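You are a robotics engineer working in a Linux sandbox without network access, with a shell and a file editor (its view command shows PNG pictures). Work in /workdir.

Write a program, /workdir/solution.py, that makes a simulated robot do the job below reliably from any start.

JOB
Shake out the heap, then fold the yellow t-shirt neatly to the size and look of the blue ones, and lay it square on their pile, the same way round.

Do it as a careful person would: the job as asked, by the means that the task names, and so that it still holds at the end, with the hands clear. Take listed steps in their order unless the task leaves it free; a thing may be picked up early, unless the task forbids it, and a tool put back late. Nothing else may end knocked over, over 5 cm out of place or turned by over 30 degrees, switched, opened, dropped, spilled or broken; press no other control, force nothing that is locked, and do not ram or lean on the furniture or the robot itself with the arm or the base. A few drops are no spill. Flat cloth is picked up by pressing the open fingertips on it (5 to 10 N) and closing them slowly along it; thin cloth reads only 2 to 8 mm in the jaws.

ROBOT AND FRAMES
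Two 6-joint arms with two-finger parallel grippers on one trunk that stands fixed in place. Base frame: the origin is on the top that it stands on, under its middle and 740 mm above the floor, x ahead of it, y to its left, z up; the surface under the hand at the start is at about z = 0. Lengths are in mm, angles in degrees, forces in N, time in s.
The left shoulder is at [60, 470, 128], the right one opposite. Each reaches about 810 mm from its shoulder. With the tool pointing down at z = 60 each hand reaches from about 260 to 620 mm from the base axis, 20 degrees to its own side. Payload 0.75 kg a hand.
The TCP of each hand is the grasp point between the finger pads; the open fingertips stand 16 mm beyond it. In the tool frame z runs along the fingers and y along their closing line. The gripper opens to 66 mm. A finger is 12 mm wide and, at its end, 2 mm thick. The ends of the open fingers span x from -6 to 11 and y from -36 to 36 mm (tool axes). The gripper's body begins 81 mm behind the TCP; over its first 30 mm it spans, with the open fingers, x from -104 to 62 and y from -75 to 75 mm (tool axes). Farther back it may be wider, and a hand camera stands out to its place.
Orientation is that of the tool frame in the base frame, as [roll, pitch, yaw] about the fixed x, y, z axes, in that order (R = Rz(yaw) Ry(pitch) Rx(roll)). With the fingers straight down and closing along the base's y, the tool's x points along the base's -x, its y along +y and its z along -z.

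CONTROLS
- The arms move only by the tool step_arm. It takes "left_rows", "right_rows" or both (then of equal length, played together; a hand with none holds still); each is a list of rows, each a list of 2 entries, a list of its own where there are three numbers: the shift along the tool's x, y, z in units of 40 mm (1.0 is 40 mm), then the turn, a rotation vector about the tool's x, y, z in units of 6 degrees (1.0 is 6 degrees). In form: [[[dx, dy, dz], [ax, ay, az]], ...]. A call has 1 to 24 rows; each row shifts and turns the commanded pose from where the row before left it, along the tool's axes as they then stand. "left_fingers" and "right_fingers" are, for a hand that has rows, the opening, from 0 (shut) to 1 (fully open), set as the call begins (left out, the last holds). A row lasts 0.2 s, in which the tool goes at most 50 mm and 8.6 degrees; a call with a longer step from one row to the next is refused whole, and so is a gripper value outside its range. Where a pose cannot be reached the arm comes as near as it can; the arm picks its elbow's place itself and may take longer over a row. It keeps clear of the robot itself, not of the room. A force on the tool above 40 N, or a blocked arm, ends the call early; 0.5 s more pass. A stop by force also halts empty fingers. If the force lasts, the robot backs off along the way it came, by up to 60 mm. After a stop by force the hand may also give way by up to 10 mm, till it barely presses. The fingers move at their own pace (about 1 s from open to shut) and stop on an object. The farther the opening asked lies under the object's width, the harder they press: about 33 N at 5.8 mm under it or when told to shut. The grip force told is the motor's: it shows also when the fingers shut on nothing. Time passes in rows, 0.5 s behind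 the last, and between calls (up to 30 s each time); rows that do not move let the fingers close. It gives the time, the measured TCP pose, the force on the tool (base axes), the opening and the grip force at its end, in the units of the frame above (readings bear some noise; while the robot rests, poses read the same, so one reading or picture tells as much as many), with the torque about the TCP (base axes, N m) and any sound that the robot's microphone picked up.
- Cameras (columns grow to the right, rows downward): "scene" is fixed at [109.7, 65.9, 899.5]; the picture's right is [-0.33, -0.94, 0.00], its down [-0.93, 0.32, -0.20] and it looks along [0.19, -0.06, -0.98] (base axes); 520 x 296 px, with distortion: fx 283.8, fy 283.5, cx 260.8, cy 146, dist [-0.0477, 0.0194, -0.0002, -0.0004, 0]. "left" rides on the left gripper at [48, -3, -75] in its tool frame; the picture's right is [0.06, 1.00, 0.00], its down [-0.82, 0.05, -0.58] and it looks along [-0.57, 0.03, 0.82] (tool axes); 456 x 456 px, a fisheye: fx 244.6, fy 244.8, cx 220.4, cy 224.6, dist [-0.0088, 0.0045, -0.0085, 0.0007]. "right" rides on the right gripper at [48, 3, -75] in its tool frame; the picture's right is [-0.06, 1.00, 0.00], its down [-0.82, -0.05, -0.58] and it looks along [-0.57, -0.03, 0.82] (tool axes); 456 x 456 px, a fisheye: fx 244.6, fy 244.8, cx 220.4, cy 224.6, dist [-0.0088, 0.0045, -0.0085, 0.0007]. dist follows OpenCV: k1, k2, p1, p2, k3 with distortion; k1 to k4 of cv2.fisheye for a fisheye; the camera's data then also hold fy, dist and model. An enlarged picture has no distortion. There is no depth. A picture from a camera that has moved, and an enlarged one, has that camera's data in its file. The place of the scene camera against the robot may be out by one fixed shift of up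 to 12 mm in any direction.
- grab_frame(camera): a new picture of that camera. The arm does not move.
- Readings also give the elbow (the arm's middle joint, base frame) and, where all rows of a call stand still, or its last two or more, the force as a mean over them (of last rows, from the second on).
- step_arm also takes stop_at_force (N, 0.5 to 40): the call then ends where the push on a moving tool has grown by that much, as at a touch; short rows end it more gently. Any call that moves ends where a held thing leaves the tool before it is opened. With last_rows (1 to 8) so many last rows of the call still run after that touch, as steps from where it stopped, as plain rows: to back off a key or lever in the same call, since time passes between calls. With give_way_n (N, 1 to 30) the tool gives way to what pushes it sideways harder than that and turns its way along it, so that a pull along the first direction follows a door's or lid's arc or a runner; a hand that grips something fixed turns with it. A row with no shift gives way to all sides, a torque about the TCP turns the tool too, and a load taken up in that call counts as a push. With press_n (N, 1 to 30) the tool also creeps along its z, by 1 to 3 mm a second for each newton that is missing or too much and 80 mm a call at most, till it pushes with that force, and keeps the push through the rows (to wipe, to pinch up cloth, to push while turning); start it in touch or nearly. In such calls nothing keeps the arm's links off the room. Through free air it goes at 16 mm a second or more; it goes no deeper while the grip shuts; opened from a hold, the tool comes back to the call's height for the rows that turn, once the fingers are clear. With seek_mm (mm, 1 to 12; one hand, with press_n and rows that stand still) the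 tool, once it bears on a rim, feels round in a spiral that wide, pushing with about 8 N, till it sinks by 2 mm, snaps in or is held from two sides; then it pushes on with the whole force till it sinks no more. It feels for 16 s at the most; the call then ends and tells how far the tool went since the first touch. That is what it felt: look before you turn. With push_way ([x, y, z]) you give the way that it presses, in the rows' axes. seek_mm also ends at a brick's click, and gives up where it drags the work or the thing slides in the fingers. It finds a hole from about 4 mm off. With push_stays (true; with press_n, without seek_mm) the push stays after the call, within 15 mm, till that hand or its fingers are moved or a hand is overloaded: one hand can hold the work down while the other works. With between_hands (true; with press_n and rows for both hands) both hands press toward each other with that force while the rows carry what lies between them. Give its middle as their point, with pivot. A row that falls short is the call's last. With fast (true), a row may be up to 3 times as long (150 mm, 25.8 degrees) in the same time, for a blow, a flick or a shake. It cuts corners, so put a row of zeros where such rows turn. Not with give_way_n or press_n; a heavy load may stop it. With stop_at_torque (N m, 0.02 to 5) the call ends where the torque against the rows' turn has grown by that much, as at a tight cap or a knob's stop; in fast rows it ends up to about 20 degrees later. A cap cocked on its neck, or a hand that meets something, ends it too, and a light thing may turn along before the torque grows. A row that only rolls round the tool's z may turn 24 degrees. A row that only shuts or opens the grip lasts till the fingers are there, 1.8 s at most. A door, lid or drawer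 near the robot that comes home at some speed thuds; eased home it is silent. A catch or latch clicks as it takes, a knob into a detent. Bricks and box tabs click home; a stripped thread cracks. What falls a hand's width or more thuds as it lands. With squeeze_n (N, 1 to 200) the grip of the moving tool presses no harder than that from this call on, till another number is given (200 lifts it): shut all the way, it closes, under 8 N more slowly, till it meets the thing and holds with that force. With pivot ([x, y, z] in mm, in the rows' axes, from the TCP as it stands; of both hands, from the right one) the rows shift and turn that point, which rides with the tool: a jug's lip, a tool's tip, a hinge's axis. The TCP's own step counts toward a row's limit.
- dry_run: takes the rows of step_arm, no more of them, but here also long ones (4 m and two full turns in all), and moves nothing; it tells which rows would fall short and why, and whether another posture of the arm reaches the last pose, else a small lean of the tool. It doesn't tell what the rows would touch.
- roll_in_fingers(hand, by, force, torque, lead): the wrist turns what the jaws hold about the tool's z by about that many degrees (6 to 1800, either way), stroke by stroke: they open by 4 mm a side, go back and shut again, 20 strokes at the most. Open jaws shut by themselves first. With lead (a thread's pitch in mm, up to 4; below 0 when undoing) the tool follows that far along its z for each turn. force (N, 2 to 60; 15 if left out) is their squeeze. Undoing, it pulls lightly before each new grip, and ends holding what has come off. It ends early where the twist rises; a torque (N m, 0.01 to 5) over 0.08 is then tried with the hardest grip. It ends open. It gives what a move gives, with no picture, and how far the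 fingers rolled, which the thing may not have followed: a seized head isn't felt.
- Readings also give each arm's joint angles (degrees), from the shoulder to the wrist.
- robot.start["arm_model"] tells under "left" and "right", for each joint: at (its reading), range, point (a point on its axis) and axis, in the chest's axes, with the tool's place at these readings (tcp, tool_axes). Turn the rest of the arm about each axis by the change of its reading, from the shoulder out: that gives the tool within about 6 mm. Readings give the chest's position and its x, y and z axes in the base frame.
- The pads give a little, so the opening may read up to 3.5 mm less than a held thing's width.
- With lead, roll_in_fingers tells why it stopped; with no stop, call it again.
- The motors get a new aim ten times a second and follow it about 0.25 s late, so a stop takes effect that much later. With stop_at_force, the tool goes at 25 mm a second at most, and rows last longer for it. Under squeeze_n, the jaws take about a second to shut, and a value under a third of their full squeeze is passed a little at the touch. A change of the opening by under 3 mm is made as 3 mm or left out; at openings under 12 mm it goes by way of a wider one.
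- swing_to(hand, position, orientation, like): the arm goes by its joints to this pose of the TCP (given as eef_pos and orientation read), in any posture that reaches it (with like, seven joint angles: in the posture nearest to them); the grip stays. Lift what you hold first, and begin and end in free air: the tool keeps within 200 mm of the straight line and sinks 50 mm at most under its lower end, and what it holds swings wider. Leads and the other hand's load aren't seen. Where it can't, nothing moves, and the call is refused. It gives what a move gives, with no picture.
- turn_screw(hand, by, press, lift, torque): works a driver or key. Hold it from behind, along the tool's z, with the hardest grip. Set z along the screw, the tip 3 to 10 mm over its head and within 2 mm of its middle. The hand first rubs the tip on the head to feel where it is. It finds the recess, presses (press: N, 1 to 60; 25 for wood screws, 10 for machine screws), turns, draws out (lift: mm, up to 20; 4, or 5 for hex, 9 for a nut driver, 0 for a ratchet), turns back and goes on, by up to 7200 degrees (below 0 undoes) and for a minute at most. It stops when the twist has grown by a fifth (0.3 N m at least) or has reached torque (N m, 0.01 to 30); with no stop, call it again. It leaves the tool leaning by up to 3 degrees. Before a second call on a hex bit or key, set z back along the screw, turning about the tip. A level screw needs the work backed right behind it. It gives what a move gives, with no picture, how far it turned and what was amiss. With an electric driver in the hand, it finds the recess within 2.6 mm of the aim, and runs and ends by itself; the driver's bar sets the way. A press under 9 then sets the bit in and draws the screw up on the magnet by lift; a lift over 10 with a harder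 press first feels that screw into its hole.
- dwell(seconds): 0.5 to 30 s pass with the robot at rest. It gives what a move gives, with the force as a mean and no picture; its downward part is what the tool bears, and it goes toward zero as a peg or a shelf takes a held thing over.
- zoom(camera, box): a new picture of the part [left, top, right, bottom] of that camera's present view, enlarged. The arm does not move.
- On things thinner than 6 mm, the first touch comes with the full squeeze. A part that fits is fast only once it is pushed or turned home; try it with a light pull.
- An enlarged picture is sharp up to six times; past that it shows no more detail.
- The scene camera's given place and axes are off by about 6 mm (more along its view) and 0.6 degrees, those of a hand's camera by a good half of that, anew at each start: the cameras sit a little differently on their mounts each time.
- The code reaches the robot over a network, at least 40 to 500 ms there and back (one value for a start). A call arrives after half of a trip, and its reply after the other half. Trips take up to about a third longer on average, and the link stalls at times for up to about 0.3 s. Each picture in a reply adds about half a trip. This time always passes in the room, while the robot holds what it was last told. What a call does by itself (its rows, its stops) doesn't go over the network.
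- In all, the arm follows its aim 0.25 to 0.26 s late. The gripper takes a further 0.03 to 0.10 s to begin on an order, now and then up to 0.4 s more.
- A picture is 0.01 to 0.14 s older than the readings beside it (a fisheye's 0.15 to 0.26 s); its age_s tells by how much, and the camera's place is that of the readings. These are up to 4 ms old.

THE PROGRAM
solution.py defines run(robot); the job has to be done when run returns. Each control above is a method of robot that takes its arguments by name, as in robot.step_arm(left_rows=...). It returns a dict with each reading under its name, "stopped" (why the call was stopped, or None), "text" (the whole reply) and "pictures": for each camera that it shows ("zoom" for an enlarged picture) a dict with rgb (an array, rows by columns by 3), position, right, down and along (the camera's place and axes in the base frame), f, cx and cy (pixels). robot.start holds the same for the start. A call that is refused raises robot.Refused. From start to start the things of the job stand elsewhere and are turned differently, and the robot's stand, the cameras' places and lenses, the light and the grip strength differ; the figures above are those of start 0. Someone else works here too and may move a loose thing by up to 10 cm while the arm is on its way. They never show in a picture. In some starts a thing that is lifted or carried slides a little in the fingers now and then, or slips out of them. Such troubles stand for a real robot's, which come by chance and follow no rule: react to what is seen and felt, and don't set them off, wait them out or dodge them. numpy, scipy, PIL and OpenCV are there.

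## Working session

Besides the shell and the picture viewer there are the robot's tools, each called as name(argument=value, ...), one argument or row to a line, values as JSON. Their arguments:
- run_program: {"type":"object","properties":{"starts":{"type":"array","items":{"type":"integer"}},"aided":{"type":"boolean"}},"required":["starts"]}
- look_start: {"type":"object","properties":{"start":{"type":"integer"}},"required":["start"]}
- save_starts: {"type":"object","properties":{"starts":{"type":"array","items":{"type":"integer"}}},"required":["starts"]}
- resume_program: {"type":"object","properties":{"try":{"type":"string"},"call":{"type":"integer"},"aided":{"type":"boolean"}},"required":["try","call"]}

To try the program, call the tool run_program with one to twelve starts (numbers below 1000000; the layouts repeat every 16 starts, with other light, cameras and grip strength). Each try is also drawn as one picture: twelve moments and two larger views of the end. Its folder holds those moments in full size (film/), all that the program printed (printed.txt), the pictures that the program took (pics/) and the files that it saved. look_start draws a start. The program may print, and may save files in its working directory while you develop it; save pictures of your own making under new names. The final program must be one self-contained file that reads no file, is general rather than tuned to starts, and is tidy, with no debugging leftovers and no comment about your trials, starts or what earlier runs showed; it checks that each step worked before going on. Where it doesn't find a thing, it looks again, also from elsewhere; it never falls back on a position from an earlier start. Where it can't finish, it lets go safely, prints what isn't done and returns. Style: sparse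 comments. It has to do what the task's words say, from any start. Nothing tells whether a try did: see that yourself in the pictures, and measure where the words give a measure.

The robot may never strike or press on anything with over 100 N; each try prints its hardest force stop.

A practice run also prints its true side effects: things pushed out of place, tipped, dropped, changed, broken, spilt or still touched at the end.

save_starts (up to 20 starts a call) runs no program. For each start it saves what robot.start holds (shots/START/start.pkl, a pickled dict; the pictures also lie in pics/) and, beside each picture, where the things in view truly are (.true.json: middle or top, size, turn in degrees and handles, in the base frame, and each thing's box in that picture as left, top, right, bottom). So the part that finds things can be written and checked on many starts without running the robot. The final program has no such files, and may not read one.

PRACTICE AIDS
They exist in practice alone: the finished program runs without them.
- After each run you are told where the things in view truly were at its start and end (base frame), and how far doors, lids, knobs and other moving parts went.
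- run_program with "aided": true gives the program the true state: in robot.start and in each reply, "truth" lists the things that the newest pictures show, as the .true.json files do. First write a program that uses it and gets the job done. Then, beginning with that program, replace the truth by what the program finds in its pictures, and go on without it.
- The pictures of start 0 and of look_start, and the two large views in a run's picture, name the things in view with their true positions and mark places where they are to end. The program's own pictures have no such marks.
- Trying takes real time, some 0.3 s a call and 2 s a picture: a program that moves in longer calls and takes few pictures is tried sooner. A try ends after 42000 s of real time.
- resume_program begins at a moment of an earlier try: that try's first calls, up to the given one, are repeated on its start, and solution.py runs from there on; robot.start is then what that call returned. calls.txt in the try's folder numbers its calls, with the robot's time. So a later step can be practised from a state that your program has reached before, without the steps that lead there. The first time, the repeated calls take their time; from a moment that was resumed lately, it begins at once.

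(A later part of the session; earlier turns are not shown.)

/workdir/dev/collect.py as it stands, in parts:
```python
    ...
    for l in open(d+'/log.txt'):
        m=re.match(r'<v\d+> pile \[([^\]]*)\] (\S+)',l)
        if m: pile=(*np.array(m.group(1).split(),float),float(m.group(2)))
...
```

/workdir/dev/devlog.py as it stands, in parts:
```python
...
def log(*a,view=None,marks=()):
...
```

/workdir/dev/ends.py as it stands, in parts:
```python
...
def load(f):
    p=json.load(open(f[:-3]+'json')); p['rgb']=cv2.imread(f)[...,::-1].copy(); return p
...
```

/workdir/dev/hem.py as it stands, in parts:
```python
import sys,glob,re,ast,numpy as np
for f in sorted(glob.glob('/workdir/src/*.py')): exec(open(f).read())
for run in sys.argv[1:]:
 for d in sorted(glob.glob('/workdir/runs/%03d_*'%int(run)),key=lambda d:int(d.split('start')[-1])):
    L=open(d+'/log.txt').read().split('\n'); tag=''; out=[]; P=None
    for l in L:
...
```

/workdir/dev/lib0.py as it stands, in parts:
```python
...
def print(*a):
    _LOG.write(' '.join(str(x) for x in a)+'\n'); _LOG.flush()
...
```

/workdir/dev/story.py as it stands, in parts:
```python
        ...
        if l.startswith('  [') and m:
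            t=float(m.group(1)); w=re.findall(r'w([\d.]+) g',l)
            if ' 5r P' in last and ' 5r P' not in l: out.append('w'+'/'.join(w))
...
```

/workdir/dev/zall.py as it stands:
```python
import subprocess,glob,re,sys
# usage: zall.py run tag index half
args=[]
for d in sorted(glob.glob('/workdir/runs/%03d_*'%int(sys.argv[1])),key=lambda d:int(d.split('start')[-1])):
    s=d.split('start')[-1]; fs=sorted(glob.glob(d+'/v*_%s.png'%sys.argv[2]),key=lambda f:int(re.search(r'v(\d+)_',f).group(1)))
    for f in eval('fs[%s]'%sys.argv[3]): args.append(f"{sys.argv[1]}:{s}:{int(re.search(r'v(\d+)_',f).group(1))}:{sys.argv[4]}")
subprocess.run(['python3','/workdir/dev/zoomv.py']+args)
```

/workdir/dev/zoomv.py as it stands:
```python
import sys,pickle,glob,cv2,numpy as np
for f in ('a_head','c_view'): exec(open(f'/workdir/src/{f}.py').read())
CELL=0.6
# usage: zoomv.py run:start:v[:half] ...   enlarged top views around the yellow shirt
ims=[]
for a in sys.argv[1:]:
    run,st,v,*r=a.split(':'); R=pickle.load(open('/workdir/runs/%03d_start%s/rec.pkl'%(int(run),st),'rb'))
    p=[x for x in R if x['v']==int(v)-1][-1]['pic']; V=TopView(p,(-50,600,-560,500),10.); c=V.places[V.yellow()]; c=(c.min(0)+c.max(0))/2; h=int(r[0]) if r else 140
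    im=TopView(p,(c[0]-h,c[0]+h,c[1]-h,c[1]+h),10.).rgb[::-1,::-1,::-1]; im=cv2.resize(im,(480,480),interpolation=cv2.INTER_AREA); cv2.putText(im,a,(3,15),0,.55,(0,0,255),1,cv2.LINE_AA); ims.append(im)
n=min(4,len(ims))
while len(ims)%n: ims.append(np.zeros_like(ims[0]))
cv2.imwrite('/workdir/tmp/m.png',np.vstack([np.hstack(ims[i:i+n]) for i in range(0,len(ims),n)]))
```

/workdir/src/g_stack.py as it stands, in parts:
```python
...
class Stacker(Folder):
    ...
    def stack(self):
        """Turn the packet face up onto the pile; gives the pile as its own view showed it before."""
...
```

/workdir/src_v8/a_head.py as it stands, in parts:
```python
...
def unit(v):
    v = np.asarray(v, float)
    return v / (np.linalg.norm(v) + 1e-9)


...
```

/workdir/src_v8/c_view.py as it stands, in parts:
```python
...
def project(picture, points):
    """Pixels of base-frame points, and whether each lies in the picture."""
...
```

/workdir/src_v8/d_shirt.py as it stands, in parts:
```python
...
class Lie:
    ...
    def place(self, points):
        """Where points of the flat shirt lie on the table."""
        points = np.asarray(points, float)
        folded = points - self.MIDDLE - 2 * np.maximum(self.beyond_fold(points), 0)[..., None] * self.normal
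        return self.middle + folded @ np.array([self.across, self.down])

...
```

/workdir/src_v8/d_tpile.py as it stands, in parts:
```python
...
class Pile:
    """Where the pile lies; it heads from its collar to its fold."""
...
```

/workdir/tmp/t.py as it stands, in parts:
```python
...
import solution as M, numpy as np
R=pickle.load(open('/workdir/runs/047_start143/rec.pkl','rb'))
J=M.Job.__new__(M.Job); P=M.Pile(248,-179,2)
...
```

run_program(
  starts=[144,145,146,147,148,149,150,151,153,154,156,157],
  aided=true,
)

```text
start 144: the program ran to its end; ended at 293 s after 165 calls; force stops 0; side effects: none; picture: runs/048_start144/film.png
truly, at the start (base frame, mm): yellow t-shirt middle [224.0, 17.0, 32.0], its own corners (two of the hem, then the upper outer ends) [[220.0, 96.0, 1.0], [228.0, 24.0, 1.0], [126.0, -32.0, 1.0], [301.0, 72.0, 1.0]], the middle of its top edge [202.0, -67.0, 5.0], 21% lying open; folded blue t-shirt middle [310.0, -349.0, 31.0], turned 93.0 degrees; folded blue t-shirt middle [298.0, -355.0, 10.0], turned 91.0 degrees
truly, at the end (base frame, mm): yellow t-shirt middle [335.0, -343.0, 56.0], its own corners (two of the hem, then the upper outer ends) [[249.0, -393.0, 48.0], [265.0, -321.0, 64.0], [290.0, -390.0, 66.0], [293.0, -309.0, 51.0]], the middle of its top edge [222.0, -357.0, 43.0], 27% lying open; folded blue t-shirt middle [314.0, -342.0, 31.0], turned 98.0 degrees; folded blue t-shirt middle [302.0, -352.0, 10.0], turned 96.0 degrees
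END None

start 145: the program ran to its end; ended at 229 s after 127 calls; force stops 0; side effects: none; picture: runs/048_start145/film.png
truly, at the start (base frame, mm): yellow t-shirt middle [252.0, -30.0, 35.0], its own corners (two of the hem, then the upper outer ends) [[208.0, -23.0, 1.0], [258.0, -3.0, 2.0], [368.0, -21.0, 1.0], [212.0, -88.0, 1.0]], the middle of its top edge [282.0, -31.0, 56.0], 18% lying open; folded blue t-shirt middle [339.0, -425.0, 31.0], turned 81.0 degrees; folded blue t-shirt middle [329.0, -422.0, 10.0], turned 79.0 degrees
truly, at the end (base frame, mm): yellow t-shirt middle [349.0, -420.0, 56.0], its own corners (two of the hem, then the upper outer ends) [[259.0, -465.0, 46.0], [261.0, -394.0, 46.0], [293.0, -479.0, 64.0], [321.0, -385.0, 51.0]], the middle of its top edge [240.0, -429.0, 43.0], 26% lying open; folded blue t-shirt middle [332.0, -424.0, 31.0], turned 88.0 degrees; folded blue t-shirt middle [321.0, -424.0, 10.0], turned 88.0 degrees
END None

start 146: the program ran to its end; ended at 274 s after 132 calls; force stops 0; side effects: none; picture: runs/048_start146/film.png
truly, at the start (base frame, mm): yellow t-shirt middle [274.0, -33.0, 32.0], its own corners (two of the hem, then the upper outer ends) [[270.0, 46.0, 1.0], [278.0, -26.0, 1.0], [176.0, -82.0, 1.0], [351.0, 22.0, 1.0]], the middle of its top edge [252.0, -117.0, 5.0], 21% lying open; folded blue t-shirt middle [305.0, -359.0, 31.0], turned 115.0 degrees; folded blue t-shirt middle [298.0, -365.0, 10.0], turned 112.0 degrees
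truly, at the end (base frame, mm): yellow t-shirt middle [305.0, -355.0, 55.0], its own corners (two of the hem, then the upper outer ends) [[233.0, -421.0, 53.0], [184.0, -369.0, 47.0], [288.0, -414.0, 67.0], [254.0, -352.0, 54.0]], the middle of its top edge [216.0, -408.0, 47.0], 26% lying open; folded blue t-shirt middle [307.0, -355.0, 31.0], turned 120.0 degrees; folded blue t-shirt middle [300.0, -356.0, 10.0], turned 119.0 degrees
END None

start 147: the program ran to its end; ended at 224 s after 136 calls; force stops 0; side effects: none; picture: runs/048_start147/film.png
truly, at the start (base frame, mm): yellow t-shirt middle [224.0, 17.0, 32.0], its own corners (two of the hem, then the upper outer ends) [[220.0, 96.0, 1.0], [228.0, 24.0, 1.0], [126.0, -32.0, 1.0], [301.0, 72.0, 1.0]], the middle of its top edge [202.0, -67.0, 5.0], 21% lying open; folded blue t-shirt middle [325.0, -299.0, 31.0], turned 111.0 degrees; folded blue t-shirt middle [317.0, -307.0, 10.0], turned 108.0 degrees
truly, at the end (base frame, mm): yellow t-shirt middle [340.0, -287.0, 54.0], its own corners (two of the hem, then the upper outer ends) [[260.0, -341.0, 48.0], [228.0, -243.0, 44.0], [302.0, -343.0, 60.0], [282.0, -254.0, 48.0]], the middle of its top edge [235.0, -326.0, 43.0], 27% lying open; folded blue t-shirt middle [326.0, -285.0, 31.0], turned 112.0 degrees; folded blue t-shirt middle [317.0, -291.0, 10.0], turned 110.0 degrees
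END None

start 148: the program ran to its end; ended at 257 s after 131 calls; force stops 0; side effects: none; picture: runs/048_start148/film.png
truly, at the start (base frame, mm): yellow t-shirt middle [202.0, 20.0, 35.0], its own corners (two of the hem, then the upper outer ends) [[158.0, 27.0, 1.0], [208.0, 47.0, 2.0], [318.0, 29.0, 1.0], [162.0, -38.0, 1.0]], the middle of its top edge [232.0, 19.0, 56.0], 18% lying open; folded blue t-shirt middle [308.0, -346.0, 31.0], turned 117.0 degrees; folded blue t-shirt middle [302.0, -351.0, 10.0], turned 114.0 degrees
truly, at the end (base frame, mm): yellow t-shirt middle [314.0, -334.0, 55.0], its own corners (two of the hem, then the upper outer ends) [[250.0, -422.0, 46.0], [205.0, -330.0, 51.0], [302.0, -411.0, 65.0], [258.0, -307.0, 50.0]], the middle of its top edge [219.0, -392.0, 43.0], 27% lying open; folded blue t-shirt middle [308.0, -340.0, 31.0], turned 118.0 degrees; folded blue t-shirt middle [301.0, -343.0, 10.0], turned 115.0 degrees
END None

start 149: the program ran to its end; ended at 244 s after 141 calls; force stops 0; side effects: none; picture: runs/048_start149/film.png
truly, at the start (base frame, mm): yellow t-shirt middle [202.0, 20.0, 35.0], its own corners (two of the hem, then the upper outer ends) [[158.0, 27.0, 1.0], [208.0, 47.0, 2.0], [318.0, 29.0, 1.0], [162.0, -38.0, 1.0]], the middle of its top edge [232.0, 19.0, 56.0], 18% lying open; folded blue t-shirt middle [330.0, -344.0, 31.0], turned 85.0 degrees; folded blue t-shirt middle [320.0, -343.0, 10.0], turned 83.0 degrees
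truly, at the end (base frame, mm): yellow t-shirt middle [335.0, -328.0, 60.0], its own corners (two of the hem, then the upper outer ends) [[265.0, -369.0, 53.0], [231.0, -301.0, 56.0], [300.0, -393.0, 73.0], [288.0, -307.0, 58.0]], the middle of its top edge [226.0, -345.0, 43.0], 25% lying open; folded blue t-shirt middle [323.0, -333.0, 31.0], turned 93.0 degrees; folded blue t-shirt middle [311.0, -338.0, 10.0], turned 91.0 degrees
Looking again: the right hand has not got all the cloth
END None

start 150: the program ran to its end; ended at 311 s after 160 calls; force stops 0; side effects: none; picture: runs/048_start150/film.png
truly, at the start (base frame, mm): yellow t-shirt middle [228.0, 20.0, 35.0], its own corners (two of the hem, then the upper outer ends) [[272.0, 13.0, 1.0], [222.0, -7.0, 2.0], [112.0, 10.0, 1.0], [268.0, 78.0, 1.0]], the middle of its top edge [198.0, 21.0, 56.0], 18% lying open; folded blue t-shirt middle [305.0, -332.0, 31.0], turned 66.0 degrees; folded blue t-shirt middle [296.0, -337.0, 10.0], turned 64.0 degrees
truly, at the end (base frame, mm): yellow t-shirt middle [322.0, -342.0, 56.0], its own corners (two of the hem, then the upper outer ends) [[251.0, -385.0, 48.0], [271.0, -272.0, 47.0], [250.0, -373.0, 58.0], [288.0, -310.0, 50.0]], the middle of its top edge [207.0, -309.0, 43.0], 27% lying open; folded blue t-shirt middle [304.0, -330.0, 31.0], turned 72.0 degrees; folded blue t-shirt middle [296.0, -329.0, 10.0], turned 71.0 degrees
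END None

start 151: the program ran to its end; ended at 305 s after 154 calls; force stops 0; side effects: none; picture: runs/048_start151/film.png
truly, at the start (base frame, mm): yellow t-shirt middle [256.0, -27.0, 32.0], its own corners (two of the hem, then the upper outer ends) [[260.0, -106.0, 1.0], [252.0, -34.0, 1.0], [354.0, 22.0, 1.0], [179.0, -82.0, 1.0]], the middle of its top edge [278.0, 57.0, 5.0], 21% lying open; folded blue t-shirt middle [304.0, -425.0, 31.0], turned 100.0 degrees; folded blue t-shirt middle [293.0, -437.0, 10.0], turned 98.0 degrees
truly, at the end (base frame, mm): yellow t-shirt middle [316.0, -420.0, 55.0], its own corners (two of the hem, then the upper outer ends) [[237.0, -488.0, 45.0], [218.0, -408.0, 45.0], [295.0, -490.0, 66.0], [279.0, -380.0, 51.0]], the middle of its top edge [204.0, -450.0, 43.0], 27% lying open; folded blue t-shirt middle [306.0, -427.0, 31.0], turned 107.0 degrees; folded blue t-shirt middle [296.0, -436.0, 10.0], turned 105.0 degrees
END None

start 153: the program ran to its end; ended at 240 s after 127 calls; force stops 0; side effects: none; picture: runs/048_start153/film.png
truly, at the start (base frame, mm): yellow t-shirt middle [252.0, -30.0, 35.0], its own corners (two of the hem, then the upper outer ends) [[208.0, -23.0, 1.0], [258.0, -3.0, 2.0], [368.0, -21.0, 1.0], [212.0, -88.0, 1.0]], the middle of its top edge [282.0, -31.0, 56.0], 18% lying open; folded blue t-shirt middle [306.0, -360.0, 31.0], turned 86.0 degrees; folded blue t-shirt middle [296.0, -359.0, 10.0], turned 84.0 degrees
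truly, at the end (base frame, mm): yellow t-shirt middle [329.0, -355.0, 58.0], its own corners (two of the hem, then the upper outer ends) [[246.0, -419.0, 50.0], [241.0, -361.0, 51.0], [301.0, -423.0, 65.0], [299.0, -325.0, 58.0]], the middle of its top edge [224.0, -383.0, 43.0], 25% lying open; folded blue t-shirt middle [310.0, -357.0, 31.0], turned 98.0 degrees; folded blue t-shirt middle [299.0, -368.0, 10.0], turned 97.0 degrees
END None

start 154: the program ran to its end; ended at 255 s after 151 calls; force stops 0; side effects: none; picture: runs/048_start154/film.png
truly, at the start (base frame, mm): yellow t-shirt middle [202.0, 20.0, 35.0], its own corners (two of the hem, then the upper outer ends) [[158.0, 27.0, 1.0], [208.0, 47.0, 2.0], [318.0, 29.0, 1.0], [162.0, -38.0, 1.0]], the middle of its top edge [232.0, 19.0, 56.0], 18% lying open; folded blue t-shirt middle [283.0, -318.0, 31.0], turned 118.0 degrees; folded blue t-shirt middle [276.0, -323.0, 10.0], turned 115.0 degrees
truly, at the end (base frame, mm): yellow t-shirt middle [292.0, -314.0, 54.0], its own corners (two of the hem, then the upper outer ends) [[254.0, -400.0, 49.0], [169.0, -292.0, 40.0], [255.0, -392.0, 61.0], [235.0, -332.0, 47.0]], the middle of its top edge [214.0, -393.0, 43.0], 28% lying open; folded blue t-shirt middle [292.0, -321.0, 31.0], turned 124.0 degrees; folded blue t-shirt middle [287.0, -325.0, 10.0], turned 122.0 degrees
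Gripping again: the right hand has not got all the cloth
Gripping again: the right hand has not got all the cloth
END the shirt lies on the pile, but its edges are off the pile's

start 156: the program ran to its end; ended at 257 s after 134 calls; force stops 0; side effects: none; picture: runs/048_start156/film.png
truly, at the start (base frame, mm): yellow t-shirt middle [224.0, 17.0, 32.0], its own corners (two of the hem, then the upper outer ends) [[220.0, 96.0, 1.0], [228.0, 24.0, 1.0], [126.0, -32.0, 1.0], [301.0, 72.0, 1.0]], the middle of its top edge [202.0, -67.0, 5.0], 21% lying open; folded blue t-shirt middle [323.0, -369.0, 31.0], turned 72.0 degrees; folded blue t-shirt middle [313.0, -371.0, 10.0], turned 69.0 degrees
truly, at the end (base frame, mm): yellow t-shirt middle [338.0, -356.0, 55.0], its own corners (two of the hem, then the upper outer ends) [[248.0, -368.0, 44.0], [276.0, -293.0, 52.0], [273.0, -379.0, 61.0], [312.0, -302.0, 51.0]], the middle of its top edge [222.0, -343.0, 43.0], 28% lying open; folded blue t-shirt middle [323.0, -352.0, 31.0], turned 76.0 degrees; folded blue t-shirt middle [313.0, -349.0, 10.0], turned 75.0 degrees
END the shirt lies on the pile, but its edges are off the pile's

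start 157: the program ran to its end; ended at 283 s after 157 calls; force stops 0; side effects: none; picture: runs/048_start157/film.png
truly, at the start (base frame, mm): yellow t-shirt middle [274.0, 17.0, 32.0], its own corners (two of the hem, then the upper outer ends) [[270.0, 96.0, 1.0], [278.0, 24.0, 1.0], [176.0, -32.0, 1.0], [351.0, 72.0, 1.0]], the middle of its top edge [252.0, -67.0, 5.0], 21% lying open; folded blue t-shirt middle [273.0, -326.0, 31.0], turned 93.0 degrees; folded blue t-shirt middle [261.0, -332.0, 10.0], turned 90.0 degrees
truly, at the end (base frame, mm): yellow t-shirt middle [276.0, -305.0, 56.0], its own corners (two of the hem, then the upper outer ends) [[186.0, -353.0, 50.0], [172.0, -264.0, 43.0], [240.0, -374.0, 66.0], [259.0, -274.0, 50.0]], the middle of its top edge [165.0, -322.0, 43.0], 25% lying open; folded blue t-shirt middle [271.0, -312.0, 31.0], turned 94.0 degrees; folded blue t-shirt middle [259.0, -318.0, 10.0], turned 92.0 degrees
END None
```

```bash
cd /workdir; cp -r src src_v9; python3 dev/story.py 48 | cut -c1-420; python3 dev/hem.py 48 | grep laid | cut -c1-200; python3 dev/zall.py 48 laid : 150
```

```text
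== 144 end t 292.6 
   v02 t2 fit0.39 -- (266,-61,211,180,-0) w4.6 rope421 w3.1 
   v06 t60 fit0.851 -- (195,75,213,46,46) lay347 STOP:stopped in row 3 (right hand): the held  w3.2/2.3 
   v10 t91 fit0.932 -U (241,38,262,5,115) lay359 w3.0/3.1 
   v14 t119 fit0.976 F- (247,26,269,-1,133) lay361 w2.8/3.0 
   v18 t145 fit0.978 FU (241,33,267,-1,129) lay384 w3.2/3.3 
   v22 t169 fit0.975 F- (233,112,277,1,76) w2.8 
   t192 <v25> strip 433 [180, 170, 162] 6.0 w3.3/3.3 
   t217 <v33> half 221 [179, 176] 0.7 -80 push 90 162 5 
   t232 <v37> half 221 [179, 176] 0.7 -80 w5.5/6.0 
   t279 <v45> laid [0.39 0.52 0.44 0.03 0.26 0.21 0.32 0.29] [([296.0, -179.0, 31.0 push 270 168 0
== 145 end t 228.9 
   v02 t2 fit0.359 -- (210,19,233,-0,0) w7.8 rope440 w4.1 
   v06 t57 fit0.944 -- (198,86,218,45,53) lay365 w3.3/3.7 
   v10 t88 fit0.947 FU (259,33,265,1,127) lay383 w3.3/3.3 
   v14 t114 fit0.968 F- (263,99,275,2,83) w3.0 
   t134 <v17> strip 440 [180, 168, 163] 5.2 w3.7/3.3 
   t161 <v25> half 221 [181, 179] 1.4 -75 push 90 300 27 
   t177 <v29> half 220 [181, 179] 1.3 -75 w5.9/6.7 
   t214 <v36> laid [0.4  0.35 0.74 0.75 0.14 0.42 0.48 0.06] [([291.0, -129.0, 31.0 push 270 306 -28
== 146 end t 273.6 
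   v02 t3 fit0.414 -- (245,-140,191,180,0) w4.0 rope442 w4.0 
   v06 t62 fit0.956 -- (193,102,213,48,54) lay356 w3.1/3.1 
   v10 t94 fit0.959 FU (251,38,263,4,133) lay383 w3.6/3.6 
   v14 t123 fit0.965 F- (254,109,274,1,87) w2.5 
   t153 <v17> strip 444 [185, 171, 163] 5.0 w4.2/3.8 
   t183 <v25> half 220 [188, 175] 0.7 -73 push 90 186 -22 
   t200 <v29> half 220 [188, 175] 0.6 -73 w6.3/7.1 
   t257 <v37> laid [0.63 0.26 0.64 0.3  0.24 0.11 0.42 0.11] [([261.0, -166.0, 31.0 push 270 198 24
== 147 end t 223.8 
   v02 t2 fit0.415 -- (131,-96,78,284,-8) w3.2 rope471 w3.6 
   v06 t56 fit0.924 -- (243,89,201,50,61) lay363 STOP:stopped in row 1 (right hand): the held  w3.2/2.2 
   v10 t86 fit0.947 FU (250,93,264,362,126) lay384 w3.2/3.6 
   v14 t112 fit0.965 F- (253,119,277,-0,92) w3.2 
   t134 <v17> strip 439 [172, 167, 163] 1.8 w3.2/3.6 
   t156 <v25> half 223 [174, 170] 0.8 -80 push 90 114 -7 
   t170 <v29> half 223 [174, 170] 0.6 -80 w5.8/6.1 
   t211 <v37> laid [0.29 0.37 0.69 0.67 0.29 0.21 0.47 0.08] [([301.0, -194.0, 31.0 push 270 108 10
== 148 end t 256.5 
   v02 t3 fit0.347 -- (130,74,232,-0,0) w3.1 rope421 w3.4 
   v06 t61 fit0.897 -- (137,96,224,45,40) lay348 w3.1/2.9 
   v10 t95 fit0.938 FU (222,48,262,364,125) lay380 w2.9/3.6 
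   v14 t124 fit0.971 F- (238,108,277,360,89) w2.7 
   t149 <v17> strip 438 [180, 168, 164] 2.0 w3.8/3.1 
   t178 <v25> half 220 [182, 181] 2.1 -80 push 90 174 -26 
   t195 <v29> half 220 [182, 181] 2.1 -80 w6.3/6.1 
   t241 <v36> laid [0.15 0.16 0.47 0.31 0.2  0.21 0.16 0.3 ] [([280.0, -176.0, 31.0 push 270 174 26
== 149 end t 244.2 
   v02 t3 fit0.349 -- (143,75,232,-0,0) w4.2 rope441 w3.2 
   v06 t57 fit0.923 -- (169,99,220,46,50) lay363 w2.4/2.9 
   v10 t88 fit0.964 FU (252,16,264,-0,138) lay383 w3.4/2.2 !the right hand has not got all the cloth 
   v14 t104 fit0.968 FU (255,14,264,358,134) lay385 w3.4/2.8 
   v18 t129 fit0.974 F- (238,100,278,0,84) w7.4 
   t156 <v21> strip 434 [173, 165, 164] 2.9 w3.9/3.4 
   t181 <v29> half 214 [178, 171] 3.5 -79 push 90 156 19 
   t196 <v33> half 214 [177, 171] 3.0 -79 w5.7/5.7 
   t231 <v40> laid [0.53 0.59 0.85 0.89 0.12 0.11 0.21 0.1 ] [([305.0, -191.0, 31.0 push 270 156 -19
== 150 end t 310.2 
   v02 t3 fit0.364 -- (306,-53,44,0,-0) w3.5 rope415 w3.2 
   v06 t60 fit0.839 -- (205,82,222,37,58) lay358 w7.0/3.2 
   v10 t97 fit0.946 FU (263,49,265,2,130) lay369 w3.2/3.5 
   v14 t123 fit0.968 F- (245,114,276,1,72) lay366 w3.5/6.7 
   v18 t154 fit0.953 FU (236,58,268,-3,118) lay371 w2.9/3.5 
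   v22 t180 fit0.97 F- (249,115,278,0,76) w6.7 
   t209 <v25> strip 429 [178, 164, 156] 2.5 w3.2/3.2 
   t234 <v33> half 218 [181, 170] 1.6 -82 push 90 144 43 
   t251 <v37> half 218 [181, 171] 1.6 -82 w6.4/7.7 
   t296 <v45> laid [0.86 0.54 0.53 0.42 0.42 0.11 0.73 0.29] [([305.0, -186.0, 31.0 push 270 144 -43
== 151 end t 304.4 
   v02 t3 fit0.397 -- (212,38,222,0,-0) w3.9 rope426 w3.4 
   v06 t60 fit0.902 -- (174,95,218,46,47) lay360 w2.8/2.8 
   v10 t94 fit0.924 -U (250,40,262,5,130) lay361 w3.1/3.4 
   v14 t123 fit0.967 F- (251,24,271,-1,136) lay373 w3.1/2.8 
   v18 t149 fit0.969 FU (250,35,270,357,134) lay391 w3.1/3.1 
   v22 t176 fit0.968 F- (242,115,280,360,83) w2.5 
   t200 <v25> strip 442 [172, 165, 161] 3.3 w3.1/3.4 
   t228 <v33> half 213 [175, 172] 2.2 -74 push 90 258 -8 
   t246 <v37> half 213 [175, 172] 2.2 -74 w6.2/7.0 
   t288 <v44> laid [0.78 0.54 0.5  0.2  0.22 0.21 0.56 0.34] [([266.0, -161.0, 31.0 push 270 270 8
== 153 end t 239.1 
   v02 t3 fit0.357 -- (206,21,232,-0,0) w3.2 rope447 w3.2 
   v06 t56 fit0.925 -- (178,95,217,44,54) lay361 w2.0/3.8 
   v10 t88 fit0.958 FU (261,19,265,1,145) lay375 w3.2/8.1 
   v14 t119 fit0.97 F- (239,105,277,0,83) w2.9 
   t142 <v17> strip 432 [167, 161, 162] 2.4 w3.5/3.8 
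   t168 <v25> half 212 [173, 166] 0.6 -75 push 90 174 21 
   t184 <v29> half 212 [173, 166] 0.5 -75 w6.1/6.4 
   t225 <v36> laid [0.48 0.44 0.69 0.92 0.14 0.53 0.25 0.1 ] [([275.0, -194.0, 31.0 push 270 174 -16
== 154 end t 255.2 
   v02 t3 fit0.355 -- (139,77,232,0,-0) w7.6 rope461 w3.4 
   v06 t58 fit0.948 -- (172,123,216,45,42) lay352 w3.1/4.2 
   v10 t86 fit0.941 FU (244,79,260,4,146) lay376 w3.4/3.6 
   v14 t112 fit0.97 F- (236,120,279,-1,86) w3.1 
   t134 <v17> strip 439 [178, 170, 169] 4.5 !the right hand has not got all the cloth w37.5/38.6 
   t150 <v20> strip 433 [177, 171, 160] 3.7 !the right hand has not got all the cloth w37.8/38.1 
   t166 <v23> strip 433 [177, 171, 159] 3.0 w3.4/3.4 
   t190 <v31> half 220 [178, 177] 1.6 -74 push 90 138 -33 
   t205 <v35> half 220 [178, 177] 1.7 -74 w5.9/6.2 
   t241 <v42> laid [1.18 1.02 0.96 0.33 0.17 0.84 0.25 0.27] [([265.0, -168.0, 31.0 push 270 156 37
== 156 end t 255.9 
   v02 t3 fit0.415 -- (195,-85,205,180,0) w4.4 rope449 w3.0 
   v06 t60 fit0.917 -- (220,100,206,47,59) lay361 STOP:stopped in row 1 (right hand): the held  w2.8/3.2 
   v10 t93 fit0.941 FU (235,45,264,1,125) lay377 w3.2/3.2 
   v14 t120 fit0.966 F- (238,119,274,2,87) w3.0 
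   t145 <v17> strip 437 [173, 164, 155] 3.0 w2.8/3.0 
   t177 <v25> half 223 [173, 173] 1.2 -82 push 90 174 37 
   t194 <v29> half 223 [173, 173] 1.2 -82 w6.0/6.2 
   t242 <v37> laid [1.05 0.4  0.71 0.14 0.13 0.63 0.59 0.08] [([333.0, -190.0, 31.0 push 270 162 -29
== 157 end t 282.6 
   v02 t2 fit0.404 -- (394,-9,49,360,-3) w8.2 rope431 w8.2 
   v06 t65 fit0.939 -- (190,99,216,48,52) lay353 w6.8/8.5 
   v10 t95 fit0.897 -U (254,61,264,364,123) lay359 w3.4/2.7 
   v14 t120 fit0.971 F- (268,38,271,-1,141) lay369 w7.5/3.1 
   v18 t148 fit0.968 FU (255,41,271,-3,127) lay389 w7.5/7.8 
   v22 t175 fit0.977 F- (252,111,279,-1,85) w7.5 
   t201 <v25> strip 443 [169, 160, 161] 5.1 w3.4/3.4 
   t223 <v33> half 220 [172, 174] 1.3 -77 push 90 138 4 
   t238 <v37> half 219 [173, 173] 1.3 -77 w6.5/6.1 
   t270 <v44> laid [0.43 0.1  0.63 0.28 0.15 0.63 0.39 0.1 ] [([263.0, -174.0, 31.0 push 270 150 -4
      laid hem [[-72, -40, 48], [-45, 28, 64]] sleeves [[-32, -44, 66], [-16, 35, 51]] neck [-93.  -1.] corners [[112, -83], [118, 82], [-94, 77], [-88, -91]] top 77
      laid hem [[-71, -42, 46], [-71, 29, 46]] sleeves [[-36, -54, 65], [-13, 41, 51]] neck [-91.  -6.] corners [[122, -63], [107, 93], [-95, 93], [-77, -93]] top 76
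      laid hem [[-97, -20, 53], [-112, 50, 46]] sleeves [[-45, -41, 67], [-43, 30, 54]] neck [-105.    0.] corners [[98, -78], [96, 77], [-99, 100], [-98, -85]] top 78
      laid hem [[-82, -26, 48], [-75, 76, 46]] sleeves [[-44, -44, 60], [-29, 46, 48]] neck [-99.  -4.] corners [[112, -85], [116, 59], [-77, 102], [-99, -93]] top 80
      laid hem [[-89, -45, 47], [-87, 57, 52]] sleeves [[-38, -59, 64], [-29, 53, 50]] neck [-101.   -5.] corners [[106, -75], [100, 90], [-94, 93], [-95, -90]] top 76
      laid hem [[-60, -33, 54], [-89, 36, 56]] sleeves [[-25, -59, 73], [-32, 27, 58]] neck [-97.  -6.] corners [[122, -58], [95, 79], [-108, 73], [-81, -93]] top 90
      laid hem [[-33, -69, 48], [-50, 44, 47]] sleeves [[-38, -58, 58], [-22, 13, 50]] neck [-99. -10.] corners [[125, -58], [113, 85], [-105, 77], [-77, -99]] top 80
      laid hem [[-84, -39, 46], [-79, 43, 45]] sleeves [[-28, -56, 66], [-14, 53, 51]] neck [-105.    7.] corners [[103, -73], [113, 76], [-93, 97], [-99, -78]] top 77
      laid hem [[-72, -53, 51], [-69, 6, 51]] sleeves [[-18, -65, 65], [-6, 33, 58]] neck [-88. -14.] corners [[116, -69], [110, 84], [-92, 75], [-85, -84]] top 81
      laid hem [[-77, -44, 50], [-91, 85, 43]] sleeves [[-72, -39, 62], [-54, 22, 47]] neck [-106.  -16.] corners [[99, 80], [-110, 93], [-80, -108], [115, -57]] top 79
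      laid hem [[-69, -32, 44], [-60, 46, 52]] sleeves [[-42, -37, 61], [-23, 46, 51]] neck [-99. -14.] corners [[115, -79], [111, 74], [-93, 95], [-87, -103]] top 75
      laid hem [[-88, -35, 50], [-96, 55, 43]] sleeves [[-36, -60, 66], [-10, 38, 50]] neck [-106.   -4.] corners [[105, -61], [96, 89], [-110, 86], [-102, -76]] top 78Traceback (most recent call last):
  File "/workdir/dev/zoomv.py", line 8, in <module>
    p=[x for x in R if x['v']==int(v)-1][-1]['pic']; V=TopView(p,(-50,600,-560,500),10.); c=V.places[V.yellow()]; c=(c.min(0)+c.max(0))/2; h=int(r[0]) if r else 140
      ~~~~~~~~~~~~~~~~~~~~~~~~~~~~~~~~~~^^^^
IndexError: list index out of range
```

View /workdir/tmp/m.png

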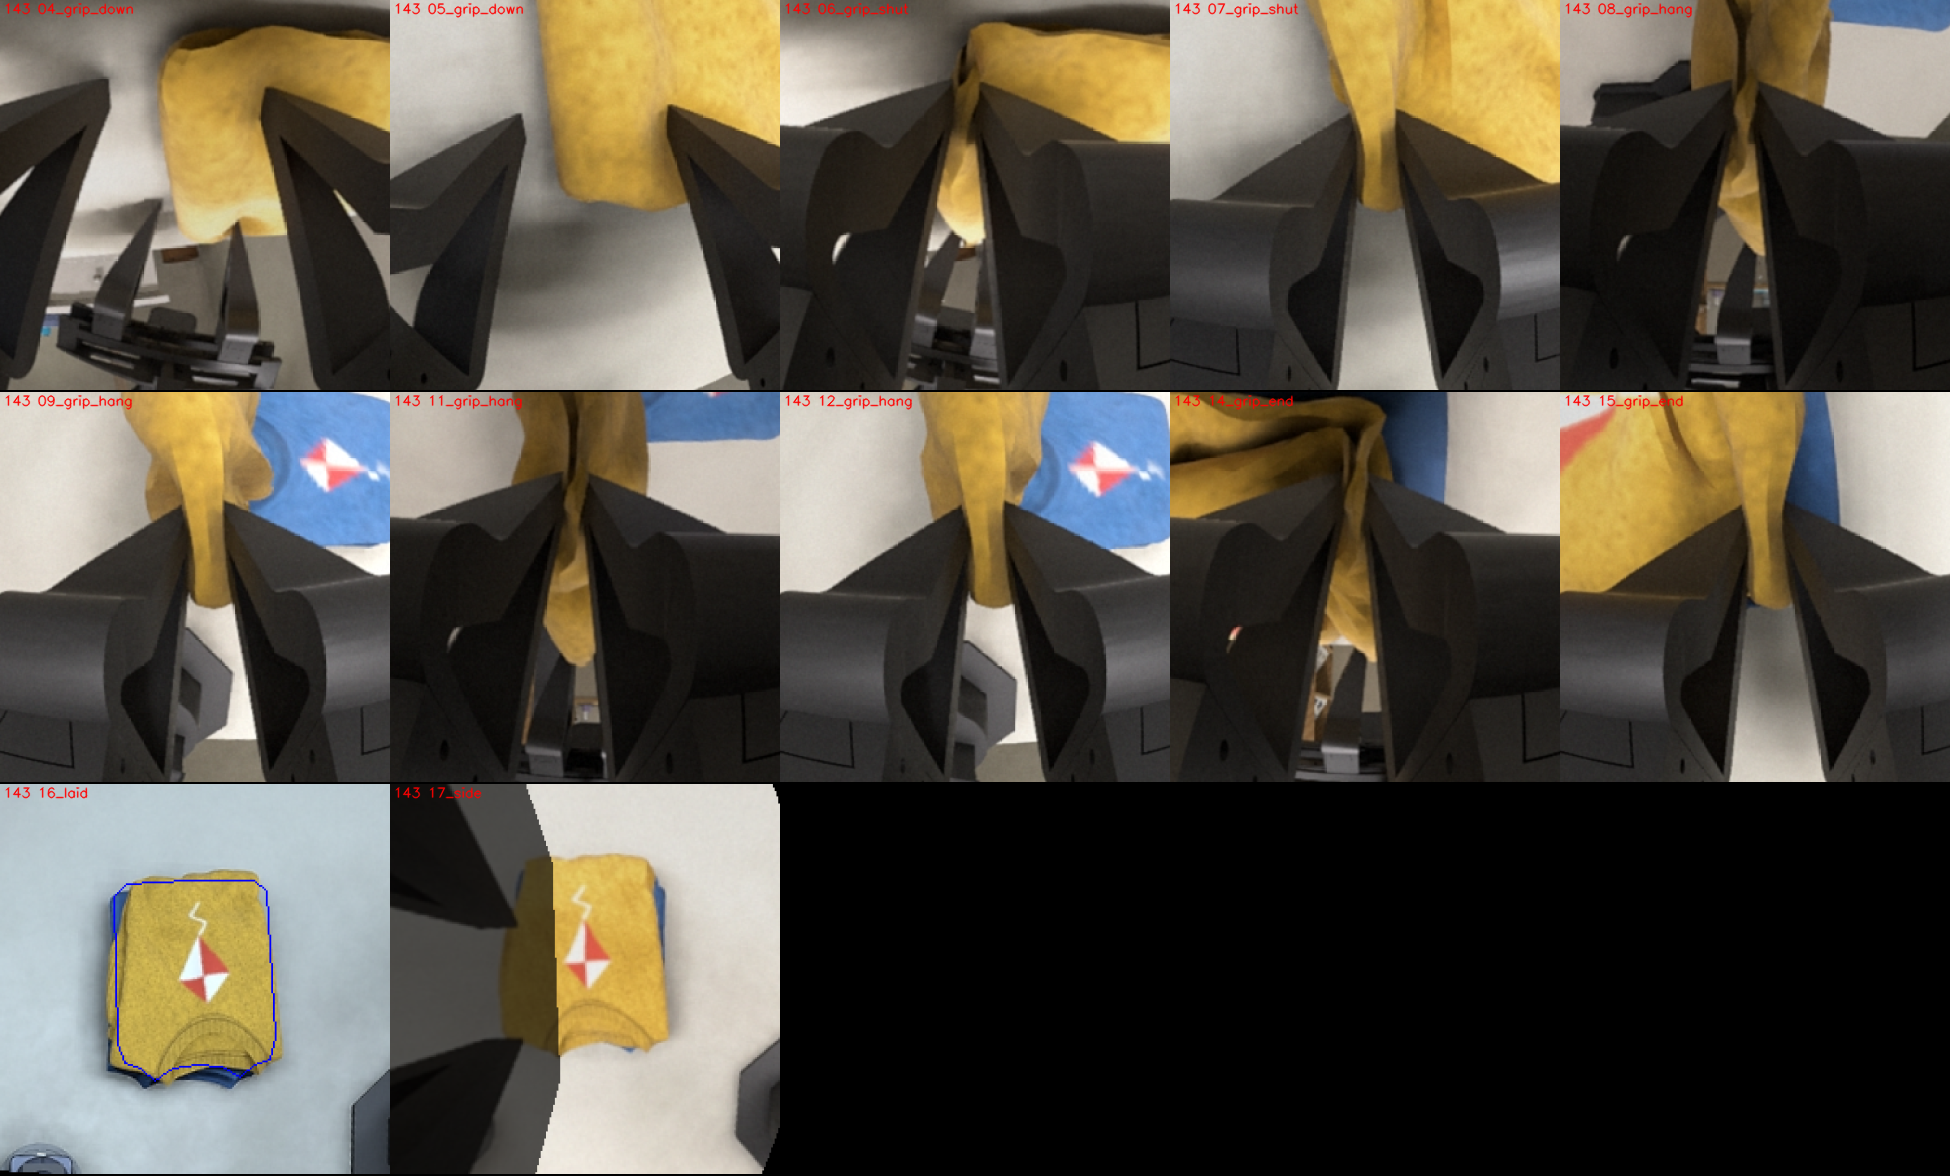

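```bash
cd /workdir && cat > dev/laid.py <<'E'
import sys,glob,re,pickle,cv2,numpy as np
for f in sorted(glob.glob('/workdir/src/*.py')): exec(open(f).read())
ims=[]
for run in sys.argv[1:]:
  for d in sorted(glob.glob('/workdir/runs/%03d_*'%int(run)),key=lambda d:int(d.split('start')[-1])):
    R=pickle.load(open(d+'/rec.pkl','rb')); L=open(d+'/log.txt').read()
    for m in re.finditer(r'<v(\d+)> side',L):
        v=int(m.group(1)); b=re.findall(r'bare \[ *([-\d.]+) +([-\d.]+)\] ([-\d]+)',L[:m.start()])[-1]; P=Pile(*map(float,b))
        rs=[r for r in R if r['v']==v-1]; p=rs[0]['pic']
        g=np.stack(np.meshgrid(np.arange(150,-150,-0.8),np.arange(130,-130,-0.8),indexing='ij'),-1); pts=P.place(g)
        u,w,_=project(p,np.dstack([pts,np.full(pts.shape[:2],60.)])); im=cv2.remap(p['rgb'],u.astype('f4'),w.astype('f4'),cv2.INTER_LINEAR)[...,::-1].copy()
        cv2.rectangle(im,(int((130-94.5)/.8),int((150-114.5)/.8)),(int((130+94.5)/.8),int((150+114.5)/.8)),(0,0,255),1)
        cv2.putText(im,d.split('start')[-1],(3,18),0,0.6,(0,0,0),2); ims.append(im)
while len(ims)%6: ims.append(ims[0]*0)
cv2.imwrite('/workdir/tmp/m.png',np.vstack([np.hstack(ims[i:i+6]) for i in range(0,len(ims),6)]))
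E
python3 dev/laid.py 48; grep -h "> held" runs/048_*/log.txt | tr '\n' ';'
```

```text
<v40> held 0.965 [-15.   5.  -0.];<v41> held 0.964 [ 3. -1.  1.];<v32> held 0.94 [5. 4. 4.];<v32> held 0.917 [13.  5.  0.];<v33> held 0.932 [-6.  2.  1.];<v32> held 0.943 [-12.  -9.   6.];<v33> held 0.912 [-8.  2.  4.];<v32> held 0.928 [-2.  1.  4.];<v36> held 0.939 [4. 4. 9.];<v40> held 0.95 [-4.  7. -3.];<v41> held 0.948 [-1. -2.  1.];<v40> held 0.964 [-6.  8.  1.];<v32> held 0.947 [10. -3.  3.];<v38> held 0.872 [-6.  5. 12.];<v32> held 0.954 [-12.   1.   5.];<v33> held 0.922 [-2. -2.  3.];<v40> held 0.948 [-6. 11.  1.];
```

View /workdir/tmp/m.png

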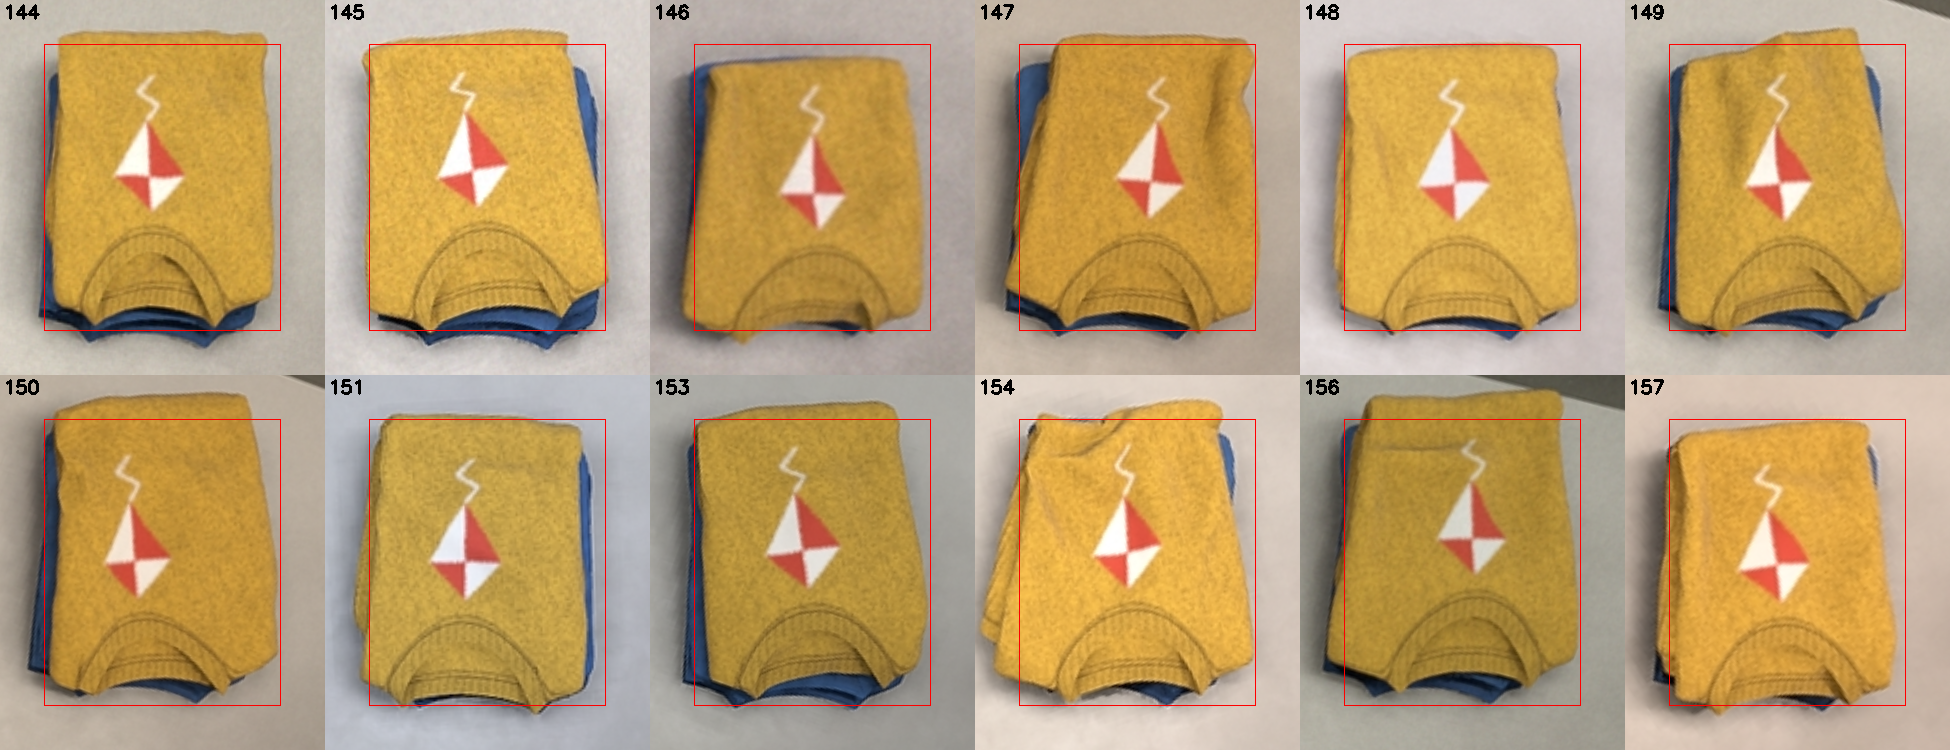

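```bash
cd /workdir && cat > dev/bite.py <<'E'
import sys,glob,re,ast,numpy as np
for f in sorted(glob.glob('/workdir/src/*.py')): exec(open(f).read())
A=[]
for run in sys.argv[1:]:
 for d in sorted(glob.glob('/workdir/runs/%03d_*'%int(run)),key=lambda d:int(d.split('start')[-1])):
    L=open(d+'/log.txt').read()
    if '> bare' not in L: continue
    L=L[L.index('> bare'):].split('\n')
    tr=[(i,ast.literal_eval(l[10:])) for i,l in enumerate(L) if l.startswith('    truth')]
    K=np.array(tr[0][1]['corners'],float)[:,:2]; K=K[np.argsort(K[:,1])[:2]]; K=K[np.argsort(K[:,0])]; u=unit(K[1]-K[0]); n=np.array([-u[1],u[0]])
    i=next(i for i,l in enumerate(L) if '5r P' in l); j=max(k for k in range(i) if 'r P' in L[k])
    g=lambda l,h:np.array(re.search(h+r'\[([^\]]*)\]',l).group(1).split(),float)
    lt=g(L[j],' L')[:2]+(6.4,4.5)-K[0]; rt=g(L[j],' R')[:2]+(-7.8,2)-K[1]
    ls=(g(L[i],' L')-g(L[j],' L'))[:2]@n; rs=(g(L[i],' R')-g(L[j],' R'))[:2]@n
    w=re.findall(r'w([\d.]+)',L[i])
    if 'SETBACK' in L[i+1]: continue
    k,T=tr[1]; a,b=g(L[k-1],' L'),g(L[k-1],' R'); s=unit((a-b)[:2]); neck=(np.array(T['neck'][:2])-(a+b)[:2]/2)@s
    h=re.search(r'held ([\d.]+) \[([^\]]*)\]','\n'.join(L)); hv=[float(x) for x in h.group(2).split()]
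    row=[lt@u,lt@n,ls,-rt@u,rt@n,rs,float(w[0]),float(w[1]),a[2]-b[2],neck,*hv]; A.append(row); print(d.split('start')[-1],np.round(row).astype(int))
np.set_printoptions(suppress=True,linewidth=200); print('Lin Ldeep Lsweep Rin Rdeep Rsweep wL wR dz neck hx hy ha'); print(np.mean(A,0).round(1)); print(np.std(A,0).round(1)); print(np.corrcoef(np.array(A).T)[-1].round(2))
E
python3 dev/bite.py 45 48; python3 dev/vs.py 48 144,145,147,149,154,156 grip_end 320
```

```text
129 [ 37   5  21  11   9  21   7   6  -8 -17  -2   7   1]
131 [ 21   6  22  22  -4  22   7   8  -1 -14 -16  10   2]
133 [ 28   4  21  28   6  23   6   6  -2  -8 -14  19  -2]
134 [27 -4 21 27  1 22  6  7 -6 -3 -8  8 -7]
135 [ 41   7  21  20  11  26   8   7  -3  -9 -13  11   0]
136 [ 30  15  21  29  -4  23   7   8  -5 -19  -9   5   5]
139 [ 32  -2  17  29   3  22   6   6  -2 -13 -16   6   4]
142 [ 22   0  21  35  -2  21   7   7  -2 -27 -14  -7   3]
144 [ 46 -10  20  38   3  24   6   6  -5 -16 -15   5   0]
145 [ 44   8  20  21   6  22   6   7  -7 -19   5   4   4]
146 [40 -1 19 21  9 22  7  7 -7 -5 13  5  0]
147 [ 19   6  22  38  -4  24   6   7  -6 -37 -12  -9   6]
148 [ 45  20  22  25   0  23   6   6  -5 -10  -2   1   4]
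149 [ 26  -2  21  14  12  24   6   6  -7 -14   4   4   9]
150 [ 39  -4  22  19  -3  22   7   8 -10 -11  -4   7  -3]
151 [47  5 20 27  7 26  6  7 -1 -3 -6  8  1]
153 [ 49  10  21  24   2  23   6   7  -6 -30  10  -3   3]
154 [30 -5 24 19  2 22  6  6  2 -3 -6  5 12]
156 [ 25   7  21  22  -5  22   6   7   0 -19 -12   1   5]
157 [ 32  -2  20  26   5  23   7   6  -5 -21  -6  11   1]
Lin Ldeep Lsweep Rin Rdeep Rsweep wL wR dz neck hx hy ha
[ 34.1   3.2  20.9  24.8   2.7  22.8   6.5   6.9  -4.3 -14.9  -6.2   4.9   2.4]
[9.2 7.  1.4 6.9 5.2 1.2 0.5 0.6 3.  9.  8.4 6.2 4.1]
[-0.21  0.2   0.3  -0.13 -0.06 -0.1  -0.42 -0.25  0.36 -0.27  0.1  -0.44  1.  ]
(644, 1920, 3)
```

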